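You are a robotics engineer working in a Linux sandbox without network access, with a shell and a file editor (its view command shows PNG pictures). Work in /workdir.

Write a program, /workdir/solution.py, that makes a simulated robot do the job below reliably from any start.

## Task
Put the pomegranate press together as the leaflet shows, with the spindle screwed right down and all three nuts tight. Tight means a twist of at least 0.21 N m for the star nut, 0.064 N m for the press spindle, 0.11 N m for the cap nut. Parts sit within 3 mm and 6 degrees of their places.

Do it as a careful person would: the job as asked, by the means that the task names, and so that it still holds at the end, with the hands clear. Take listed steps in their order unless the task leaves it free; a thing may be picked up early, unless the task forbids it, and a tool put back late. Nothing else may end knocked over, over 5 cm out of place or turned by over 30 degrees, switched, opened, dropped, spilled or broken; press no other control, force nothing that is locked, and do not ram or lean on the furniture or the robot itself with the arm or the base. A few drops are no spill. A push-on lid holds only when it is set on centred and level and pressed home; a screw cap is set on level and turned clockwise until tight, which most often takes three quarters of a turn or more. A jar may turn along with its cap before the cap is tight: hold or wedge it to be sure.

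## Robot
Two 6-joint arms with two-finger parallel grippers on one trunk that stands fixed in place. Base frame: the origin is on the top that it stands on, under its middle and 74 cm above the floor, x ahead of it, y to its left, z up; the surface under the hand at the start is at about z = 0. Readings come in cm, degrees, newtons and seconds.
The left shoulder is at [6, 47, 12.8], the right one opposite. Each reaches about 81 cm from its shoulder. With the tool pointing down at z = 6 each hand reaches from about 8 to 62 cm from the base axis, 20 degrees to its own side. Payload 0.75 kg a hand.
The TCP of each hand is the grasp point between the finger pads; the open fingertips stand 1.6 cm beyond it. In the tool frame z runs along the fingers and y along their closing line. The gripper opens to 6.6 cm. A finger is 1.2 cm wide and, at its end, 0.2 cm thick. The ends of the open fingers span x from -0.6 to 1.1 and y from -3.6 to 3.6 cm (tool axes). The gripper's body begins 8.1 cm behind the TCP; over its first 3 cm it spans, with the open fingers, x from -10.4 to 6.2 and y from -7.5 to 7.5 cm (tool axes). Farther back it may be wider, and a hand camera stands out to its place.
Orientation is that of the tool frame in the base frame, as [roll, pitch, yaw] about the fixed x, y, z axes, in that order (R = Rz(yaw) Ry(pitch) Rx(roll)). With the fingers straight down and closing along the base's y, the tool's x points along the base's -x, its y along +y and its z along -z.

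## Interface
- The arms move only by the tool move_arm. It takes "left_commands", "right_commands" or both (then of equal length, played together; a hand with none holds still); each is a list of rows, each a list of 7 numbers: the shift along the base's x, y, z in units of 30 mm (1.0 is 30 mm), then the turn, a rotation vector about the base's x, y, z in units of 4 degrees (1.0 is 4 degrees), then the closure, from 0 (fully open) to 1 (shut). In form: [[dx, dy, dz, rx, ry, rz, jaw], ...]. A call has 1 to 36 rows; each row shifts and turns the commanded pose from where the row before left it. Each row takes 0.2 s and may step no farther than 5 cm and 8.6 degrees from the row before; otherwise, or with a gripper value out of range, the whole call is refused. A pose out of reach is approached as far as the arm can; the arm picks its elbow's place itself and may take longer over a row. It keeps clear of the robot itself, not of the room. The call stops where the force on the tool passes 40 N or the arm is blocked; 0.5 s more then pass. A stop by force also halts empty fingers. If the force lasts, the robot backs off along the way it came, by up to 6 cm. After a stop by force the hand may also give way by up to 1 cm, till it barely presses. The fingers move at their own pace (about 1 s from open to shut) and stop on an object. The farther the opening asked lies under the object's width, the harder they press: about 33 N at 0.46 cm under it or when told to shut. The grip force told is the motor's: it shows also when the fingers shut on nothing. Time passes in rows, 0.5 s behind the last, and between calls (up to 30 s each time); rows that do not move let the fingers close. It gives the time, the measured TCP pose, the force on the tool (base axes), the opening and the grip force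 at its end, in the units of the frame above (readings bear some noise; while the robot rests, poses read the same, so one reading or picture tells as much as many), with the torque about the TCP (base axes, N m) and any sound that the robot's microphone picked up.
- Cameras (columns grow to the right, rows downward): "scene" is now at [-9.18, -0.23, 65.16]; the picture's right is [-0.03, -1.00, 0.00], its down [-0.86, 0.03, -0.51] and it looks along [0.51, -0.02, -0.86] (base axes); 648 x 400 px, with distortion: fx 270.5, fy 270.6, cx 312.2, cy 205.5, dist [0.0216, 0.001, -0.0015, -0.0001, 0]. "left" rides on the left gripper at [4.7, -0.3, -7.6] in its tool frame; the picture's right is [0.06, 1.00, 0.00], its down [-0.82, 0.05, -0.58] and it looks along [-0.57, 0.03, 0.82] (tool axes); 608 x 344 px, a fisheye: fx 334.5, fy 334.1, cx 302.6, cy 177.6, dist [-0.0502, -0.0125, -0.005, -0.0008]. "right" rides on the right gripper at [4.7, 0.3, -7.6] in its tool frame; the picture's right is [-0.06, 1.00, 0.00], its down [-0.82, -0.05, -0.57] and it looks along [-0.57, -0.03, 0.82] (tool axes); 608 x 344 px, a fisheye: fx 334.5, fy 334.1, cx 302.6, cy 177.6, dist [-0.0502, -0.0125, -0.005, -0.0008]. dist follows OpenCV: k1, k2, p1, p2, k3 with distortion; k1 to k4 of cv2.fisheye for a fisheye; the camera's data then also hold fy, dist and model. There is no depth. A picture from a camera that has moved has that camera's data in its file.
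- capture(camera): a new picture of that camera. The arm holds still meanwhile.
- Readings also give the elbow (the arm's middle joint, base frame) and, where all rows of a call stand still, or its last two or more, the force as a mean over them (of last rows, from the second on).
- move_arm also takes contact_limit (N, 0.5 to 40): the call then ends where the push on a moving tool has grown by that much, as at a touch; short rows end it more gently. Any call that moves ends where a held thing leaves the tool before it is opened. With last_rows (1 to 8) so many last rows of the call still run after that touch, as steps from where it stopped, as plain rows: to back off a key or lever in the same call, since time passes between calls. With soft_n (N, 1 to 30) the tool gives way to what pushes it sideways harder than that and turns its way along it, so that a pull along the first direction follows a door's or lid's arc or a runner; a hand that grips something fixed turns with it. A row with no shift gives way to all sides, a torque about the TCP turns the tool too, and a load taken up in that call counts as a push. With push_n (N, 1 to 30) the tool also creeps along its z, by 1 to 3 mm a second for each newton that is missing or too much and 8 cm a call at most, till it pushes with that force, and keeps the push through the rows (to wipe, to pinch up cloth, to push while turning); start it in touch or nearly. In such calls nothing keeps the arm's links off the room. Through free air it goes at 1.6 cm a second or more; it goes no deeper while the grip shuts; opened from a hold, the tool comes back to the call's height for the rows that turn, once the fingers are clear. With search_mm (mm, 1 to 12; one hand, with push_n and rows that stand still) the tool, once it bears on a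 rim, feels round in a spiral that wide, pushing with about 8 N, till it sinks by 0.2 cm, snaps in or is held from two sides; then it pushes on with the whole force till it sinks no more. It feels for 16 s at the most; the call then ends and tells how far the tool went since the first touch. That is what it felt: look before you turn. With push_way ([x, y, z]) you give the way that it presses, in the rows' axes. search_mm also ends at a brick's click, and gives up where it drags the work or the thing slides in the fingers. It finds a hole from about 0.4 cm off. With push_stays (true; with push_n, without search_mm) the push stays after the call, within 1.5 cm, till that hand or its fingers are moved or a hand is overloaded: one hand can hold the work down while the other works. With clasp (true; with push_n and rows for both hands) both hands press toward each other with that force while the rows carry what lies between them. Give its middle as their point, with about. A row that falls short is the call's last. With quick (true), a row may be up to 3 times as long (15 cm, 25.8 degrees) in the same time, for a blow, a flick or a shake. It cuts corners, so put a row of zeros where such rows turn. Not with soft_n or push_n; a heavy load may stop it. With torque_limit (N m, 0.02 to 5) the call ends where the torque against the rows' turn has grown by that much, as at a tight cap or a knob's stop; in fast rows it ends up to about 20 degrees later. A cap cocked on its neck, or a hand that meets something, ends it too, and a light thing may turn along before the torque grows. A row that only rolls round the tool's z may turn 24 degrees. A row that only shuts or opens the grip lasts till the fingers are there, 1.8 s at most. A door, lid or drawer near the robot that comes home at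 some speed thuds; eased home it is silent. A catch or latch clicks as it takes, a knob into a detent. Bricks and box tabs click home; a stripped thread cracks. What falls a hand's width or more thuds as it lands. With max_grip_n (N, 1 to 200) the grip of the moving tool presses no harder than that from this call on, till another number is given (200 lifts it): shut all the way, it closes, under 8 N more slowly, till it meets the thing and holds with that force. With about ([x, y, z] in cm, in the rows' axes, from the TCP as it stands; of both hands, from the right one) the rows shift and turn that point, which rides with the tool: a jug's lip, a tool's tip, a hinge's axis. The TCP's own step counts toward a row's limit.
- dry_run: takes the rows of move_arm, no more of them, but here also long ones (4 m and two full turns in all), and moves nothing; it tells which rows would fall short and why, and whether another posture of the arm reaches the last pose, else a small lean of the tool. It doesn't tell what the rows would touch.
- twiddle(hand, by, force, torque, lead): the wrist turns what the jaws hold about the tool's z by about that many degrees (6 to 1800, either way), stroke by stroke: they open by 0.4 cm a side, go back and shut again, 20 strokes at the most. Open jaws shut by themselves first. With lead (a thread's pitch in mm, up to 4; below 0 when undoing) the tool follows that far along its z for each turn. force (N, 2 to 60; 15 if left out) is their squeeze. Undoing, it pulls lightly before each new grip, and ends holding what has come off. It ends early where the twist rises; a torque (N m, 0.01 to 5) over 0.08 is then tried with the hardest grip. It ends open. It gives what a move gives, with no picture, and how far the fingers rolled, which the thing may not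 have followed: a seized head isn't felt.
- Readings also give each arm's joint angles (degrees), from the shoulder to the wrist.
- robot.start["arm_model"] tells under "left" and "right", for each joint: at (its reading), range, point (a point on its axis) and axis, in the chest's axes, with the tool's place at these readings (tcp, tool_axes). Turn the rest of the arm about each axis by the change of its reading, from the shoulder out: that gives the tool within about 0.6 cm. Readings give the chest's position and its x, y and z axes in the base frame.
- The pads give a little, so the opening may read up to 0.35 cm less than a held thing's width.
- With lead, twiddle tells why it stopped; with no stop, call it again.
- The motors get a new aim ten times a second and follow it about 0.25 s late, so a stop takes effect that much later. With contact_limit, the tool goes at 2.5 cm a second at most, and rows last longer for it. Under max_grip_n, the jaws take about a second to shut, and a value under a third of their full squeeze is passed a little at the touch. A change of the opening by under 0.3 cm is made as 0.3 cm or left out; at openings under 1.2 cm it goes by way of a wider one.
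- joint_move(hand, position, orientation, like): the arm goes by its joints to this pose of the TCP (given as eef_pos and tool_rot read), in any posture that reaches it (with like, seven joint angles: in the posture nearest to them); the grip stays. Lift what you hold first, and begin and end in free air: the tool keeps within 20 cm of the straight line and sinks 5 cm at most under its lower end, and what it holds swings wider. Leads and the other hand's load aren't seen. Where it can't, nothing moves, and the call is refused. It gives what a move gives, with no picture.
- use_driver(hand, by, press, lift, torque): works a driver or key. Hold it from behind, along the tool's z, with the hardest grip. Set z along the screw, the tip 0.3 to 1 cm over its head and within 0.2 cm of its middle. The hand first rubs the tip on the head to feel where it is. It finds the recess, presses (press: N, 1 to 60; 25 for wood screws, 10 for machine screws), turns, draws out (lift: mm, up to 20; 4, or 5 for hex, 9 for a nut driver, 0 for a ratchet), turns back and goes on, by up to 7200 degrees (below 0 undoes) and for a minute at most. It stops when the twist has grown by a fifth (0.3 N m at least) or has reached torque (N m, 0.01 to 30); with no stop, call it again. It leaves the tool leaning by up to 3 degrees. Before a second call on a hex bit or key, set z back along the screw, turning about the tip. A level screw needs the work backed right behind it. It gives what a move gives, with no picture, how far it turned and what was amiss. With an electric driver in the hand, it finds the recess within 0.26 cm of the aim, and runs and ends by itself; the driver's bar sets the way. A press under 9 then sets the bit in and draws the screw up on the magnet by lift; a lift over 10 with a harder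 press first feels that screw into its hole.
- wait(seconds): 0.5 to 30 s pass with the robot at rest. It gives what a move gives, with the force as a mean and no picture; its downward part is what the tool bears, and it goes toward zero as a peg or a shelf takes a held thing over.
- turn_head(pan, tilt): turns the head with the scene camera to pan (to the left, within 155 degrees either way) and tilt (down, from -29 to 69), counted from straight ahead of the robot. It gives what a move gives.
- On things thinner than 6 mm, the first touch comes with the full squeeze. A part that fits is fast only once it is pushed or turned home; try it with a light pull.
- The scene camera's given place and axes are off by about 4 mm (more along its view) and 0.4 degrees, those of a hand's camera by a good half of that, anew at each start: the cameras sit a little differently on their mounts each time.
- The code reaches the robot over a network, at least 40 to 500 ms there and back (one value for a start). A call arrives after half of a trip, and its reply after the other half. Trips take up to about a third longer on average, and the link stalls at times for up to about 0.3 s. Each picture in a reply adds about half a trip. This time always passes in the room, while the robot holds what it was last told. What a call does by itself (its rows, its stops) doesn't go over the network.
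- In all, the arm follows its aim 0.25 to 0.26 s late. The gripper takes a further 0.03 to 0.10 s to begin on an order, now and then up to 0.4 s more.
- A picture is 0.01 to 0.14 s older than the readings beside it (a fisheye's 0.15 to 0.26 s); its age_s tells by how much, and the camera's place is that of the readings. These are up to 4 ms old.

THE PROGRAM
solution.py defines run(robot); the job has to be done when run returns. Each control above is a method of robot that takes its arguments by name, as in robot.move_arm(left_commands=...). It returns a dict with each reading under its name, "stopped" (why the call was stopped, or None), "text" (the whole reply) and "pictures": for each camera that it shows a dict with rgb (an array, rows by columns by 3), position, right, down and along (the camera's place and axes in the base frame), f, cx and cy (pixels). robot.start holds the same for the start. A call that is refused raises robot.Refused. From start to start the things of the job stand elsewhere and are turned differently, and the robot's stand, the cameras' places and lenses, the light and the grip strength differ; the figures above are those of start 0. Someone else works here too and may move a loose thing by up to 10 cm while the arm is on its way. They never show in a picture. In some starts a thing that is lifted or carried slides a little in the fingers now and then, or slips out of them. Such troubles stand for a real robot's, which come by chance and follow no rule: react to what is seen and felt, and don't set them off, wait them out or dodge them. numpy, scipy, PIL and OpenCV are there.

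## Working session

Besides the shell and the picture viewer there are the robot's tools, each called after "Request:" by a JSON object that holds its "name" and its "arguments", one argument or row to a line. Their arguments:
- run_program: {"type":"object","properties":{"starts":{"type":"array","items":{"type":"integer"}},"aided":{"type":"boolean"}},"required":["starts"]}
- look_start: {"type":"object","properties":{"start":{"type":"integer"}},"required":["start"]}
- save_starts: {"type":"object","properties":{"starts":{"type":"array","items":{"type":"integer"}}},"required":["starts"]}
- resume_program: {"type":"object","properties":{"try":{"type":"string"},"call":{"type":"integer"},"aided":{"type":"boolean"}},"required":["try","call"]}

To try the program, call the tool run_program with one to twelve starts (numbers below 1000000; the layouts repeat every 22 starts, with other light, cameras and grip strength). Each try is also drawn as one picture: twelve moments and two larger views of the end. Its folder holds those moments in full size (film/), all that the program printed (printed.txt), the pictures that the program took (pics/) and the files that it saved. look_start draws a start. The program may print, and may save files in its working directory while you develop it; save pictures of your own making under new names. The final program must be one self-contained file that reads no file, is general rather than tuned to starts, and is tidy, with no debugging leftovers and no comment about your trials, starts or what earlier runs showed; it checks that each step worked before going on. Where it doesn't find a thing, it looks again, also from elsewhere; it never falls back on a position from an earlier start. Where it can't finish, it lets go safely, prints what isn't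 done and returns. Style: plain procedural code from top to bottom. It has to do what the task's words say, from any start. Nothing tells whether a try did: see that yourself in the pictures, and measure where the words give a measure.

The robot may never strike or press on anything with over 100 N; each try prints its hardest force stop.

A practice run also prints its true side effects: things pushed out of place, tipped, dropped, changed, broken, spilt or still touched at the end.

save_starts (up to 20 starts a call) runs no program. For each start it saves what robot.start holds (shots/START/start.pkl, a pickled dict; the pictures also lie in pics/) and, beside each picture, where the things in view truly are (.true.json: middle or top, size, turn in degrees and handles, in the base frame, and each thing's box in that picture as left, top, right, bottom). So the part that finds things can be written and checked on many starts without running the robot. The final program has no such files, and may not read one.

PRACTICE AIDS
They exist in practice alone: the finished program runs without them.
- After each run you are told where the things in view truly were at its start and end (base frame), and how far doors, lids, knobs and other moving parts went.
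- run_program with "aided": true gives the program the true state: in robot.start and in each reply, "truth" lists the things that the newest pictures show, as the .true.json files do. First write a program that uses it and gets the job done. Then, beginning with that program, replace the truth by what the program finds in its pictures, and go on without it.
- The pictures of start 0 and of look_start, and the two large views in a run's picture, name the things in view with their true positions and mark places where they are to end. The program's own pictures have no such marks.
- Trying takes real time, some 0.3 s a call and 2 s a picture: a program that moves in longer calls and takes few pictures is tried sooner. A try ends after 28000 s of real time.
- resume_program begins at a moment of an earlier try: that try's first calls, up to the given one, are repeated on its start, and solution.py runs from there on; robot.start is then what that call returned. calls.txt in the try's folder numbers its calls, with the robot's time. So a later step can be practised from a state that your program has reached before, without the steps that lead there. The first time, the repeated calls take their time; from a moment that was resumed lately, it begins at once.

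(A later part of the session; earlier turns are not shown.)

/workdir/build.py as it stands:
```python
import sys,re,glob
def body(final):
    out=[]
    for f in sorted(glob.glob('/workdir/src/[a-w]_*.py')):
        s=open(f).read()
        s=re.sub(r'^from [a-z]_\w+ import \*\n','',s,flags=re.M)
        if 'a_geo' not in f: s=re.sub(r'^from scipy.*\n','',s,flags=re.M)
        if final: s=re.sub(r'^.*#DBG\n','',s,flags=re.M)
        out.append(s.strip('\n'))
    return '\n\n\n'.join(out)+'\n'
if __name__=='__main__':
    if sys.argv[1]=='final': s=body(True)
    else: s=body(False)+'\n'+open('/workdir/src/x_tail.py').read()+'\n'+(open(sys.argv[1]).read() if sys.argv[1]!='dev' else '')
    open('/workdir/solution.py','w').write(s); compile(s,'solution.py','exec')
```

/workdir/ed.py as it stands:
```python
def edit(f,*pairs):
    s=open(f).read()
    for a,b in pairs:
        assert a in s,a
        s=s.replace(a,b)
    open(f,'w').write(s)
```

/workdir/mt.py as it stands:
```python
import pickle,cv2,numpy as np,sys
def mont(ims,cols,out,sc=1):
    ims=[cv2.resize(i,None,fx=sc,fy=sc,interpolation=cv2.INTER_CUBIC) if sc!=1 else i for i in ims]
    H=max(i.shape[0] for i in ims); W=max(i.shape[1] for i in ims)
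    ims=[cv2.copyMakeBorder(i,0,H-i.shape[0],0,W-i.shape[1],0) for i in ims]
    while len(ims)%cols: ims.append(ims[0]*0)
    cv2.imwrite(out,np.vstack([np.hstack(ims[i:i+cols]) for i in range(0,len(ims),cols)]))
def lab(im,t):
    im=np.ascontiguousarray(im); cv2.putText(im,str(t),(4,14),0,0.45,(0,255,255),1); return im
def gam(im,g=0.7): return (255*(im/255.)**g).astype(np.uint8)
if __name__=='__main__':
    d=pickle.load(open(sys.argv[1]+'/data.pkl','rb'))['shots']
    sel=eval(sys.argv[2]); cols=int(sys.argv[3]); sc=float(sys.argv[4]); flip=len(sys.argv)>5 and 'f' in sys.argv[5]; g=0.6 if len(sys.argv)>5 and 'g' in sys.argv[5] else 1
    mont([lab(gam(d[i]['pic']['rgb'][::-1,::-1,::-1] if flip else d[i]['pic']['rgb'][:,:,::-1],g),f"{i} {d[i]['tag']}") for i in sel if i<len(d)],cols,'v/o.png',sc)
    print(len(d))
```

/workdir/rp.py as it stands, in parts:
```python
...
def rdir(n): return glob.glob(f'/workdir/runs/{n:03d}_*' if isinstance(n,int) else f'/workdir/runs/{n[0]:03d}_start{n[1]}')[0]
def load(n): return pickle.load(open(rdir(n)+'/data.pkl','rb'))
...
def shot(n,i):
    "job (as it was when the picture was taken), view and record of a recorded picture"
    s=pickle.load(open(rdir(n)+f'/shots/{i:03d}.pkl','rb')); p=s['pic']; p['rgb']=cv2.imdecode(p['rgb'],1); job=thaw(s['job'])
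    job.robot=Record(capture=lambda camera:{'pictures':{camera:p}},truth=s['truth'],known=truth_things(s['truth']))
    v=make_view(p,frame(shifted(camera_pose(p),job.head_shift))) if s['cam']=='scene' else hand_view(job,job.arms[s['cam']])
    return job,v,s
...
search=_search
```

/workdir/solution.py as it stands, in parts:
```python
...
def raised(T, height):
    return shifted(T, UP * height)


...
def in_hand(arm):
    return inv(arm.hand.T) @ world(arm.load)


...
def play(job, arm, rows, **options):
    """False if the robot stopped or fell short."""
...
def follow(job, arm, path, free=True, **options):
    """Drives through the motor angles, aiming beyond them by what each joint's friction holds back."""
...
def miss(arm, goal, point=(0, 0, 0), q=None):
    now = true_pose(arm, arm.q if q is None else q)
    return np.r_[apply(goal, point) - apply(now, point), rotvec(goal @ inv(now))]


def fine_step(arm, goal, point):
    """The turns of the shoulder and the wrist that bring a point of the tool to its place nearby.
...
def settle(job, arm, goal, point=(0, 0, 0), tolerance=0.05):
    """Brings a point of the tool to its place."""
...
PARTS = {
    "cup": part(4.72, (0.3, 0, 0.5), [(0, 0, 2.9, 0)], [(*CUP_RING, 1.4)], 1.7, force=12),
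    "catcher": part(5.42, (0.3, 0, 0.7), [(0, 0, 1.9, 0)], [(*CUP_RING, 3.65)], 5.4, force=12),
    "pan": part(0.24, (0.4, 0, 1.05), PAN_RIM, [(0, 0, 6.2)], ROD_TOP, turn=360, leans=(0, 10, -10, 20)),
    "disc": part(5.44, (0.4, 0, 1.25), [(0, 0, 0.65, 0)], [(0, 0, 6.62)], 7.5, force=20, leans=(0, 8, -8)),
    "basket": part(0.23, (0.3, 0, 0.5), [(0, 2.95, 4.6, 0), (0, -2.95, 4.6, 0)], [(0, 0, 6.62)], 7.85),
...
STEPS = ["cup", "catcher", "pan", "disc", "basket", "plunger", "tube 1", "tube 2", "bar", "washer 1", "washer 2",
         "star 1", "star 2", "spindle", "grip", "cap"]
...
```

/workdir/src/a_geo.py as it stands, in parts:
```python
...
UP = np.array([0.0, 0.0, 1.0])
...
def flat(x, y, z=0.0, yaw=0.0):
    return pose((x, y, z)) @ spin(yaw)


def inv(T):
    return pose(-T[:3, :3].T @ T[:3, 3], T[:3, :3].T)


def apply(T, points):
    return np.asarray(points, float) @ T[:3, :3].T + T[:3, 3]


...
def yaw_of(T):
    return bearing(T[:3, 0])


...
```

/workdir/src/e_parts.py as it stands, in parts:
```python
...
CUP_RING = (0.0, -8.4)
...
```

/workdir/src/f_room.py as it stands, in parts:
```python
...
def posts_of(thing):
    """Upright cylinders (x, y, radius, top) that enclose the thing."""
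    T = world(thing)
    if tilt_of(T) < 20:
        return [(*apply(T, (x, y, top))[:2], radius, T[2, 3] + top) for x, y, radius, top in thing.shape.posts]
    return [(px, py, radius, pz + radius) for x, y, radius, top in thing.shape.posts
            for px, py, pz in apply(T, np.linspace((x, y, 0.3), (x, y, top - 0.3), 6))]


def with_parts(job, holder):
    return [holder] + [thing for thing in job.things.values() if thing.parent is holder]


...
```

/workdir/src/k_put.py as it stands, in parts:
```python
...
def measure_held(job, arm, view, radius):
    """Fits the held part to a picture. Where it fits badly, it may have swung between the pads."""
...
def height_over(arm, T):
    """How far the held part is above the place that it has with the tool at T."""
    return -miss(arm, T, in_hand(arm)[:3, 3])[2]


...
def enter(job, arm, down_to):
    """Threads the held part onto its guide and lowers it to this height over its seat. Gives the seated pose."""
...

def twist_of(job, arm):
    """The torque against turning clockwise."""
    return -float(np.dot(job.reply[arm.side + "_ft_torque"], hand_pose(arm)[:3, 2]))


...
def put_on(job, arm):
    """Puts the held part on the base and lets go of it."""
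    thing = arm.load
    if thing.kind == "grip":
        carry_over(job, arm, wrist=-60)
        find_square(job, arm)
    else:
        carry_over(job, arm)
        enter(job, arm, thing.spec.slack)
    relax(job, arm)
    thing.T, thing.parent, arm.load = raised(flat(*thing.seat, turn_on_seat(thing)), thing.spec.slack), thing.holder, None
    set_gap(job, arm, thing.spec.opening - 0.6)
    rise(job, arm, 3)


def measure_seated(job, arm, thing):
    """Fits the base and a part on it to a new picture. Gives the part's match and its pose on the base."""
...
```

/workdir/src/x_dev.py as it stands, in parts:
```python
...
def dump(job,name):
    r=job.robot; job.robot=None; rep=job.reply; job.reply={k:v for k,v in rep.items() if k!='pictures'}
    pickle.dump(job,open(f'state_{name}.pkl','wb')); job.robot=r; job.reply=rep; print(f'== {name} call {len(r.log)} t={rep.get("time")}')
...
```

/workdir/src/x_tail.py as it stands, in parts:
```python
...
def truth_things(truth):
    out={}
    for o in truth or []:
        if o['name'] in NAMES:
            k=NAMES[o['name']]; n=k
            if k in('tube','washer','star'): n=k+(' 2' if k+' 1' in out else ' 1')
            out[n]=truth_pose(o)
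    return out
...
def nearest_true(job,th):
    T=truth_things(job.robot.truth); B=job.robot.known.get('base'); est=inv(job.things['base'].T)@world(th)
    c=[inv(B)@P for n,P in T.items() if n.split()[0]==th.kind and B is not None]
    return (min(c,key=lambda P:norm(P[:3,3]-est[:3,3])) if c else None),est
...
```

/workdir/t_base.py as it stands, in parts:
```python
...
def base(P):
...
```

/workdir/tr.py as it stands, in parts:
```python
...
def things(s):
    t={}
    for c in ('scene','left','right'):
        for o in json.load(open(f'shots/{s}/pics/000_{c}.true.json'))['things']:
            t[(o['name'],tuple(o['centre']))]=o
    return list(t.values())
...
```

```bash
cd /workdir && python - <<'E'
from ed import edit
edit('src/f_room.py',
('''    return [(px, py, radius, pz + radius) for x, y, radius, top in thing.shape.posts
            for px, py, pz in apply(T, np.linspace((x, y, 0.3), (x, y, top - 0.3), 6))]''',
'''    return [(x, y, max(r0, r1), z + max(r0, r1)) for _, _, r0, z0, r1, z1 in thing.shape.skins if z1 > z0
            for x, y, z in apply(T, np.outer(np.linspace(z0 + 0.3, z1 - 0.3, int(z1 - z0) + 2), UP))]'''))
E
cat > z5.py <<'E'
exec(open('rp.py').read())
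import re,time
for st in eval(sys.argv[1]):
    for l in open(f'runs/021_start{st}/log.txt'):
        m=re.match(r'== (.+) call \d+ shot (\d+)',l)
        if m and m[1] in STEPS:
            job,v,s=shot((21,st),int(m[2])); th=job.things[m[1]]; th.parent=None; th.T=th.T; job.things[m[1]].lying=False; th.spec=PARTS[th.kind]; th.seat=th.spec.seats[th.number]; th.parent=job.things['base']
            t=time.time(); print(st,m[1],end=''); measure_seated(job,job.arms['right'],th)
E
sh -c "OMP_NUM_THREADS=1 python z5.py '[76,73]' > v/a.txt 2>&1 & OMP_NUM_THREADS=1 python z5.py '[83,70]' > v/b.txt 2>&1; wait"; cat v/a.txt v/b.txt | sed 's/  */ /g;s/\[ /[/g;s/base.*//;s/seated//' | sort -k2,2 -s | cut -c1-120
```

```text
76 bar  0.49@0.12 0.39@0.14 0.21@0.53 [-0.08 0.01] | true [-0.1 0.09 15.8 ] tilt 0 yaw 179 
73 bar  0.50@0.09 0.40@0.10 0.26@0.40 [-0.16 -0.04] | true [0.02 0.04 15.8 ] tilt 0 yaw 179 
83 bar  0.49@0.12 0.39@0.13 0.22@0.47 [-0. 0.02] | true [-0.1 0. 15.8] tilt 0 yaw 0 
70 bar  0.53@0.27 0.42@0.28 0.32@0.38 [0.03 0. ] | true [0.02 0.01 15.8 ] tilt 0 yaw 0 
76 basket  0.46@0.12 0.24@0.41 0.17@1.11 [-0.25 0.22] | true [-0.43 0.33 6.65] tilt 0 yaw 25 
73 basket  0.51@0.15 0.41@0.16 0.23@0.83 [0.04 0.1 ] | true [0.12 0.11 6.65] tilt 0 yaw -108 
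83 basket  0.57@0.17 0.45@0.17 0.23@0.91 [0.01 -0.02] | true [0. -0.1 6.65] tilt 0 yaw 161 
70 basket  0.53@0.26 0.42@0.27 0.22@1.03 [0.12 0.01] | true [0.08 -0.1 6.65] tilt 0 yaw -0 
76 cap  0.36@-0.07 0.37@-0.03 0.14@1.13 [-0.01 -0.08] | true [-0.09 0.15 21. ] tilt 0 yaw -65 
76 catcher  0.43@0.09 0.30@0.20 0.13@1.13 [-0.27 -0.04] | true [-0.18 -8.43 3.7 ] tilt 0 yaw 99 
73 catcher  0.44@0.04 0.35@0.05 0.25@0.21 [0.09 0.11] | true [0.11 -8.31 3.7 ] tilt 0 yaw -22 
83 catcher  0.41@0.16 0.19@0.46 0.15@0.79 [-0.02 -0.27] | true [-0.2 -8.6 3.7] tilt 0 yaw 75 
70 catcher  0.46@0.16 0.36@0.19 0.17@0.44 [0.23 -0.19] | true [-0.13 -8.31 3.7 ] tilt 0 yaw 89 
76 cup  0.34@0.17 0.20@0.41 0.20@0.65 [0.02 0.04] | true [-0.09 -8.47 1.4 ] tilt 0 yaw 63 
73 cup  0.47@0.04 0.23@0.50 0.22@0.59 [-0.05 0.06] | true [0.03 -8.42 1.4 ] tilt 0 yaw 126 
83 cup  0.43@0.15 0.34@0.17 0.23@0.68 [0.02 0.08] | true [-0.1 -8.4 1.4] tilt 0 yaw -15 
70 cup  0.40@0.12 0.32@0.17 0.21@0.55 [-0.09 0.11] | true [-0.13 -8.41 1.4 ] tilt 0 yaw -73 
76 disc  0.36@-0.04 0.29@0.00 0.11@1.37 [-0.06 -0.01] | true [-0.23 0.04 6.6 ] tilt 0 yaw 143 
73 disc  0.40@-0.05 0.28@0.06 0.18@0.59 [0.01 0.04] | true [0.01 0.21 6.6 ] tilt 0 yaw -24 
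83 disc  0.45@-0.05 0.36@-0.04 0.23@0.21 [-0.02 0.03] | true [-0.1 0.1 6.6] tilt 0 yaw -72 
70 disc  0.38@-0.08 0.30@-0.05 0.18@0.63 [0.05 -0.04] | true [0.08 0. 6.6 ] tilt 0 yaw 12 
76 grip  0.45@0.01 0.29@0.04 0.13@0.91 [-0.06 0.01] | true [-0.13 0.05 19.8 ] tilt 0 yaw -31 
76 pan  0.39@-0.13 0.21@0.40 0.15@1.11 [0.18 -0.07] | true [-0.04 0.06 6.23] tilt 1 yaw 14 
73 pan  0.38@0.02 0.27@0.20 0.15@0.35 [0.05 0.03] | true [0.1 0.09 6.2 ] tilt 0 yaw 0 
83 pan  0.56@-0.02 0.30@0.17 0.19@0.69 [0.11 0.16] | true [-0.03 -0.02 6.2 ] tilt 0 yaw 1 
70 pan  0.51@-0.00 0.32@0.25 0.21@0.64 [0.04 -0.16] | true [0.04 -0.02 6.2 ] tilt 0 yaw -0 
76 plunger  0.20@0.13 0.16@0.17 0.14@0.95 [-0.05 0. ] | true [-0.1 0.09 7.8 ] tilt 0 yaw 118 
73 plunger  0.25@0.13 0.20@0.18 0.15@0.97 [0.02 0.08] | true [0.01 0.31 7.8 ] tilt 0 yaw -125 
83 plunger  0.31@-0.03 0.25@0.04 0.21@0.25 [-0.01 -0.03] | true [-0.1 -0.2 7.8] tilt 0 yaw -1 
70 plunger  0.24@0.05 0.16@0.29 0.12@1.44 [0.03 -0.02] | true [0.08 0. 7.8 ] tilt 0 yaw 16 
76 spindle  0.30@-0.12 0.29@-0.10 0.16@0.58 [0.1 -0.03] | true [-0.03 0.02 13.8 ] tilt 0 yaw -21 
73 spindle  0.31@-0.15 0.31@-0.05 0.19@0.99 [-0.02 -0.03] | true [-0.02 0.02 13.8 ] tilt 0 yaw -142 
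83 spindle  0.40@-0.09 0.39@0.01 0.28@0.36 [0.02 0.04] | true [-0.04 0. 13.8 ] tilt 0 yaw 1 
76 star 1  0.40@0.10 0.40@0.11 0.32@0.12 [0.04 -0.06] | true [-6.78 0.06 17.7 ] tilt 0 yaw -141 
76 star 2  0.33@0.06 0.33@0.07 0.14@0.72 [0.09 -0.01] | true [6.8 0.08 17.7 ] tilt 0 yaw 38 
73 star 1  0.50@0.05 0.50@0.07 0.39@0.08 [-0.08 -0.04] | true [-6.76 0. 17.7 ] tilt 0 yaw 48 
73 star 2  0.35@-0.03 0.35@-0.02 0.14@0.39 [-0.07 0.04] | true [6.73 0.05 17.7 ] tilt 0 yaw -119 
83 star 1  0.45@0.06 0.23@0.16 0.13@0.58 [-0.01 -0.04] | true [-6.8 0. 17.7] tilt 0 yaw 157 
83 star 2  0.40@-0.01 0.41@-0.00 0.12@0.37 [0.07 -0.06] | true [6.76 -0.12 17.7 ] tilt 0 yaw 102 
70 star 1  0.18@0.01 0.20@0.22 0.11@0.47 [-0.07 -0.02] | true [-6.82 0.02 17.7 ] tilt 0 yaw 75 
76 tube 1  0.43@0.07 0.34@0.14 0.21@1.02 [0.05 0.04] | true [-6.91 0.04 6.65] tilt 0 yaw -173 
76 tube 2  0.40@-0.01 0.31@0.03 0.28@0.18 [0.07 0.07] | true [6.86 -0.03 6.65] tilt 0 yaw 56 
73 tube 1  0.40@0.08 0.32@0.10 0.18@0.97 [-0.04 -0.02] | true [-6.85 0.08 6.65] tilt 0 yaw -5 
73 tube 2  0.46@0.07 0.28@0.44 0.34@0.30 [0.01 -0.01] | true [6.78 0.08 6.65] tilt 0 yaw -67 
83 tube 1  0.53@0.11 0.42@0.12 0.30@0.60 [0.05 -0.02] | true [-6.8 -0.1 6.65] tilt 0 yaw 158 
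83 tube 2  0.57@0.02 0.45@0.04 0.45@0.08 [-0.05 0.05] | true [6.7 -0.1 6.65] tilt 0 yaw -99 
70 tube 1  0.51@0.13 0.41@0.14 0.30@0.60 [-0.05 0.09] | true [-6.79 0.05 6.65] tilt 0 yaw 38 
70 tube 2  0.48@0.13 0.38@0.15 0.32@0.67 [0.07 0.04] | true [6.83 -0.04 6.65] tilt 0 yaw -151 
76 washer 1  0.34@-0.04 0.33@0.02 0.21@0.22 [0.02 -0.03] | true [-6.78 0.1 17.6 ] tilt 0 yaw 22 
76 washer 2  0.37@-0.04 0.37@0.08 0.29@0.21 [0.04 -0. ] | true [6.77 0.01 17.6 ] tilt 0 yaw 112 
73 washer 1  0.49@-0.11 0.46@-0.04 0.35@0.10 [0.06 -0.02] | true [-6.74 -0. 17.6 ] tilt 0 yaw -91 
73 washer 2  0.40@0.03 0.38@0.16 0.23@0.75 [-0.11 -0.01] | true [6.79 -0.02 17.6 ] tilt 1 yaw 105 
83 washer 1  0.40@0.01 0.40@0.06 0.21@0.32 [0.06 -0.01] | true [-6.8 0. 17.6] tilt 0 yaw 37 
83 washer 2  0.40@-0.04 0.40@0.00 0.28@0.20 [0.02 0.02] | true [6.8 0. 17.6] tilt 0 yaw 61 
70 washer 1  0.44@0.03 0.44@0.10 0.35@0.18 [-0.03 0.03] | true [-6.78 -0.05 17.6 ] tilt 0 yaw -84 
70 washer 2  0.48@-0.06 0.45@-0.01 0.34@0.13 [-0.02 0.04] | true [6.83 0.06 17.6 ] tilt 0 yaw -90 
```

```bash
cd /workdir && cat > st.py <<'E'
import glob,re,collections,sys
import numpy as np
np.set_printoptions(precision=2,suppress=True,linewidth=200)
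D=collections.defaultdict(list); num=lambda s:[float(a) for a in re.findall(r'-?\d+\.?\d*(?:e-?\d+)?',s)]
for f in sorted(glob.glob(f'/workdir/runs/{sys.argv[1]}*/log.txt')):
    dn=e=tr=None
    for l in open(f):
        if l.startswith('   down'): dn=num(l)
        if l.startswith('  est-true'): e=num(l)
        if l.startswith('  seated') and '| true' in l: tr=num(l.split('| true')[1])
        if l.startswith('=='):
            n=l.split()[1]
            if dn and e and tr: D[n].append([*dn[3:5],*e[:3],tr[0]-round(tr[0]/6.8)*6.8,tr[1]-round(tr[1]/8.4)*8.4,dn[2]-dn[0]])
            dn=e=tr=None
for n,v in D.items():
    v=np.array(v); h=lambda a:np.percentile(np.hypot(*a.T),[50,90,100])
    print(f'{n:8s}',len(v),'miss',h(v[:,:2]),'est',h(v[:,2:4]),'estz',np.percentile(v[:,4],[0,50,100]),'final',h(v[:,5:7]),'mean',v[:,5:7].mean(0),'over',np.percentile(v[:,7],[0,100]))
E
python st.py 02[01]
```

```text
cup      12 miss [0.13 0.24 0.26] est [0.12 0.19 0.27] estz [-0.01  0.19  0.46] final [0.07 0.13 0.35] mean [-0.07 -0.03] over [0.13 0.63]
catcher  11 miss [0.09 0.2  0.22] est [0.08 0.13 0.17] estz [0.02 0.12 0.22] final [0.16 0.21 0.28] mean [-0.08 -0.  ] over [-0.07  0.37]
pan      10 miss [0.15 0.2  0.25] est [0.09 0.2  0.22] estz [-0.12  0.    0.16] final [0.08 0.13 0.13] mean [0.   0.03] over [0.17 0.55]
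disc     10 miss [0.06 0.15 0.19] est [0.08 0.12 0.13] estz [-0.04 -0.03  0.02] final [0.14 0.21 0.23] mean [-0.04  0.05] over [0.23 0.39]
basket   10 miss [0.1 0.2 0.3] est [0.08 0.27 0.49] estz [-0.13  0.14  1.05] final [0.19 0.29 0.54] mean [-0.06  0.05] over [0.2  0.54]
plunger  10 miss [0.18 0.3  0.33] est [0.13 0.23 0.26] estz [-0.01  0.06  0.19] final [0.26 0.37 0.38] mean [-0.12  0.07] over [0.26 0.5 ]
tube     19 miss [0.15 0.29 0.42] est [0.12 0.2  0.22] estz [-0.16  0.    0.16] final [0.09 0.13 0.14] mean [0.   0.01] over [-0.03  0.56]
bar      9 miss [0.12 0.32 0.39] est [0.13 0.35 0.37] estz [-0.11  0.    0.16] final [0.06 0.15 0.22] mean [-0.01  0.02] over [0.25 0.56]
washer   17 miss [0.11 0.21 0.54] est [0.09 0.17 0.23] estz [-0.2  -0.04  0.03] final [0.06 0.13 1.1 ] mean [0.01 0.08] over [-0.11  0.31]
stood    2 miss [0.17 0.19 0.19] est [0.32 0.4  0.41] estz [-0.13  0.19  0.51] final [2.55 3.01 3.12] mean [2.28 1.13] over [-0.04  0.15]
grip     1 miss [0.24 0.24 0.24] est [0.44 0.44 0.44] estz [0.33 0.33 0.33] final [0.14 0.14 0.14] mean [-0.13  0.05] over [0.47 0.47]
```

```bash
cd /workdir && cat > z6.py <<'E'
exec(open('rp.py').read())
import re,time
R=[]
for run,st in eval(sys.argv[1]):
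    for l in open(f'runs/{run:03d}_start{st}/log.txt'):
        m=re.match(r'== (.+) call \d+ shot (\d+)',l)
        if m and m[1] in ('catcher','basket','plunger','disc','cup'):
            res=[]
            for mode in range(3):
                job,v,s=shot((run,st),int(m[2])-1); th=job.things[m[1]]; arm=job.arms['right']; base=job.things['base']
                if arm.load is not th: break
                measure_held(job,arm,v,.25)
                parts=with_parts(job,base); use=[parts,[p for p in parts if p.kind in('base','pan')],[base]][mode]
                base.prior=base.T=flat(*base.T[:2,3],0,yaw_of(base.T)); base.sigma=np.array([.25,.25,.12,.25,.25,.5])
                mm=search(v,base,use,[th]+[p for p in parts if not any(p is u for u in use)],.25)
                P,est=nearest_true(job,th); mid=(0,0,th.shape.corners[:,2].max()/2)
                if P is None: break
                e=apply(est,mid)-apply(P,mid); H=inv(base.T)@arm.hand.T
                res.append(np.r_[e@H[:3,:3]*(1,1,-1),mm])
            if len(res)==3: R.append((m[1],run,st,np.array(res)))
pickle.dump(R,open(sys.argv[2],'wb'))
E
sh -c "OMP_NUM_THREADS=1 python z6.py '[(21,s) for s in (66,68,70,73,75)]' v/a.pkl & OMP_NUM_THREADS=1 python z6.py '[(21,81),(21,83)]+[(20,s) for s in (2,4,10,17)]' v/b.pkl; wait"; cat > z7.py <<'E'
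import pickle,numpy as np
np.set_printoptions(precision=2,suppress=True,linewidth=200)
R=pickle.load(open('v/a.pkl','rb'))+pickle.load(open('v/b.pkl','rb'))
for n in dict.fromkeys(r[0] for r in R):
    v=np.array([r[3] for r in R if r[0]==n]); print(n,len(v),'mean',*v.mean(0),'sd',*v.std(0)[:,:3])
print(np.array([r[3][0] for r in R if r[0]=='plunger']).T)
E
python z7.py
```

```text
cup 11 mean [0.11 0.02 0.16 0.45] [0.11 0.02 0.16 0.45] [0.11 0.02 0.16 0.45] sd [0.08 0.05 0.13] [0.08 0.05 0.13] [0.08 0.05 0.13]
catcher 10 mean [0.01 0.04 0.14 0.41] [-0.07  0.04  0.11  0.43] [-0.07  0.04  0.11  0.43] sd [0.06 0.05 0.05] [0.09 0.08 0.06] [0.09 0.08 0.06]
disc 9 mean [ 0.01  0.   -0.01  0.42] [ 0.01  0.   -0.02  0.44] [-0.02 -0.04  0.03  0.48] sd [0.04 0.08 0.02] [0.04 0.07 0.02] [0.07 0.07 0.06]
basket 9 mean [0.02 0.02 0.1  0.42] [0.03 0.05 0.12 0.48] [0.01 0.01 0.1  0.42] sd [0.06 0.08 0.11] [0.06 0.09 0.11] [0.06 0.08 0.08]
plunger 9 mean [0.06 0.07 0.06 0.44] [0.1  0.06 0.09 0.49] [0.07 0.06 0.07 0.48] sd [0.09 0.08 0.06] [0.08 0.06 0.07] [0.07 0.07 0.06]
[[ 0.1  -0.04 -0.02  0.16  0.06  0.23  0.09  0.06 -0.08]
 [ 0.06  0.1   0.07  0.16  0.07  0.13 -0.14  0.12  0.05]
 [-0.02  0.06  0.1   0.04  0.02 -0.02  0.05  0.12  0.2 ]
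 [ 0.52  0.39  0.4   0.39  0.48  0.43  0.49  0.48  0.39]]
```

```bash
cd /workdir && ls runs/021_start76 | head -40; head -c 1500 runs/021_start76/printed.txt; cat > z8.py <<'E'
exec(open('rp.py').read())
import re
for run,st in [(21,s) for s in (66,68,70,73,75,76,81,83)]+[(20,s) for s in (2,4,10,17)]:
    for l in open(f'runs/{run:03d}_start{st}/log.txt'):
        m=re.match(r'== (tube 2) call \d+ shot (\d+)',l)
        if m:
            K={}
            for i in range(int(m[2])-3,int(m[2])+1):
                T=truth_things(pickle.load(open(rdir((run,st))+f'/shots/{i:03d}.pkl','rb'))['truth'])
                if 'base' in T: K.update({n:(inv(T['base'])@X)[:2,3] for n,X in T.items()})
            print(st,*[f"{n} {K[n]-(CUP_RING if n in('cup','catcher') else (0,0))}" for n in ('cup','catcher','pan','disc','basket','plunger') if n in K])
E
python z8.py | sed 's/  */ /g;s/\[ /[/g'
```

```text
calls.txt
data.pkl
film
film.png
fits
log.txt
pics
printed.txt
shots
solution.py
state_bar.pkl
state_basket.pkl
state_cap.pkl
state_catcher.pkl
state_cup.pkl
state_disc.pkl
state_grip.pkl
state_pan.pkl
state_plunger.pkl
state_ready.pkl
state_spindle.pkl
state_star 1.pkl
state_star 2.pkl
state_tube 1.pkl
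state_tube 2.pkl
state_washer 1.pkl
state_washer 2.pkl
['== cap call 928 shot 153 t=2067.0'] ['The press is put together.']
66 cup [0. 0.] catcher [-0.1 0.1] pan [0. 0.08] disc [0. 0.1] basket [-0.1 0.1] plunger [-0.2 0.2]
68 cup [-0.02 -0.02] catcher [-0.05 -0.16] pan [-0.04 -0.02] disc [-0.07 -0.16] basket [-0.07 -0.16] plunger [-0.21 -0.13]
70 cup [0.06 -0. ] catcher [-0.04 0.09] pan [0.01 -0.12] disc [0.03 -0.09] basket [0.13 -0.09] plunger [0.12 0.01]
73 cup [0. -0.05] catcher [0. -0.05] pan [-0.07 0.09] disc [-0.09 0.12] basket [-0.1 0.22] plunger [-0.12 0.32]
75 cup [-0.02 0.04] catcher [-0.01 -0.06] pan [0.01 0. ] disc [0.08 -0.05] basket [0.06 0.05] plunger [0.05 0.15]
76 cup [-0.05 0.06] catcher [-0.18 0.01] pan [-0.21 0.06] disc [-0.14 -0. ] basket [-0.14 -0. ] plunger [-0.1 0.09]
81 cup [-0.04 -0.02] catcher [-0.14 -0.05] pan [-0.02 0.02] disc [-0.01 -0.04] basket [-0.11 -0.08] plunger [-0.2 -0.12]
83 cup [0. -0.1] catcher [0. -0.1] pan [0. -0.02] disc [-0.1 -0.1] basket [-0.1 -0.1] plunger [-0.1 -0.2]
17 cup [-0.13 0.09] catcher [-0.12 0.19] pan [-0.03 0.09] disc [-0.1 0.02] basket [-0.09 0.12] plunger [-0.19 0.13]
```

```bash
cd /workdir && python - <<'E'
from ed import edit
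edit('src/k_put.py',
('''def twist_of(job, arm):''','''def centre_on_seat(job, arm, T):
    """Sets a part that has play on its seat down in the middle of that play."""
    point = in_hand(arm)[:3, 3]
    settle(job, arm, raised(T, min(height_over(arm, T), 0.3) + 0.25), point, 0.04)
    follow(job, arm, [arm.q + fine_step(arm, raised(T, -0.15), point)], free=False)
    print('   centred', miss(arm, T, point), job.reply[arm.side + '_force'])  #DBG


def twist_of(job, arm):'''),
('''        enter(job, arm, thing.spec.slack)
    relax''','''        T = enter(job, arm, thing.spec.slack)
        if thing.kind in ("cup", "catcher", "disc", "basket", "plunger"):
            centre_on_seat(job, arm, T)
    relax'''))
E
python build.py dev && python -m pyflakes solution.py 2>/dev/null | head
```

```text
(no output)
```

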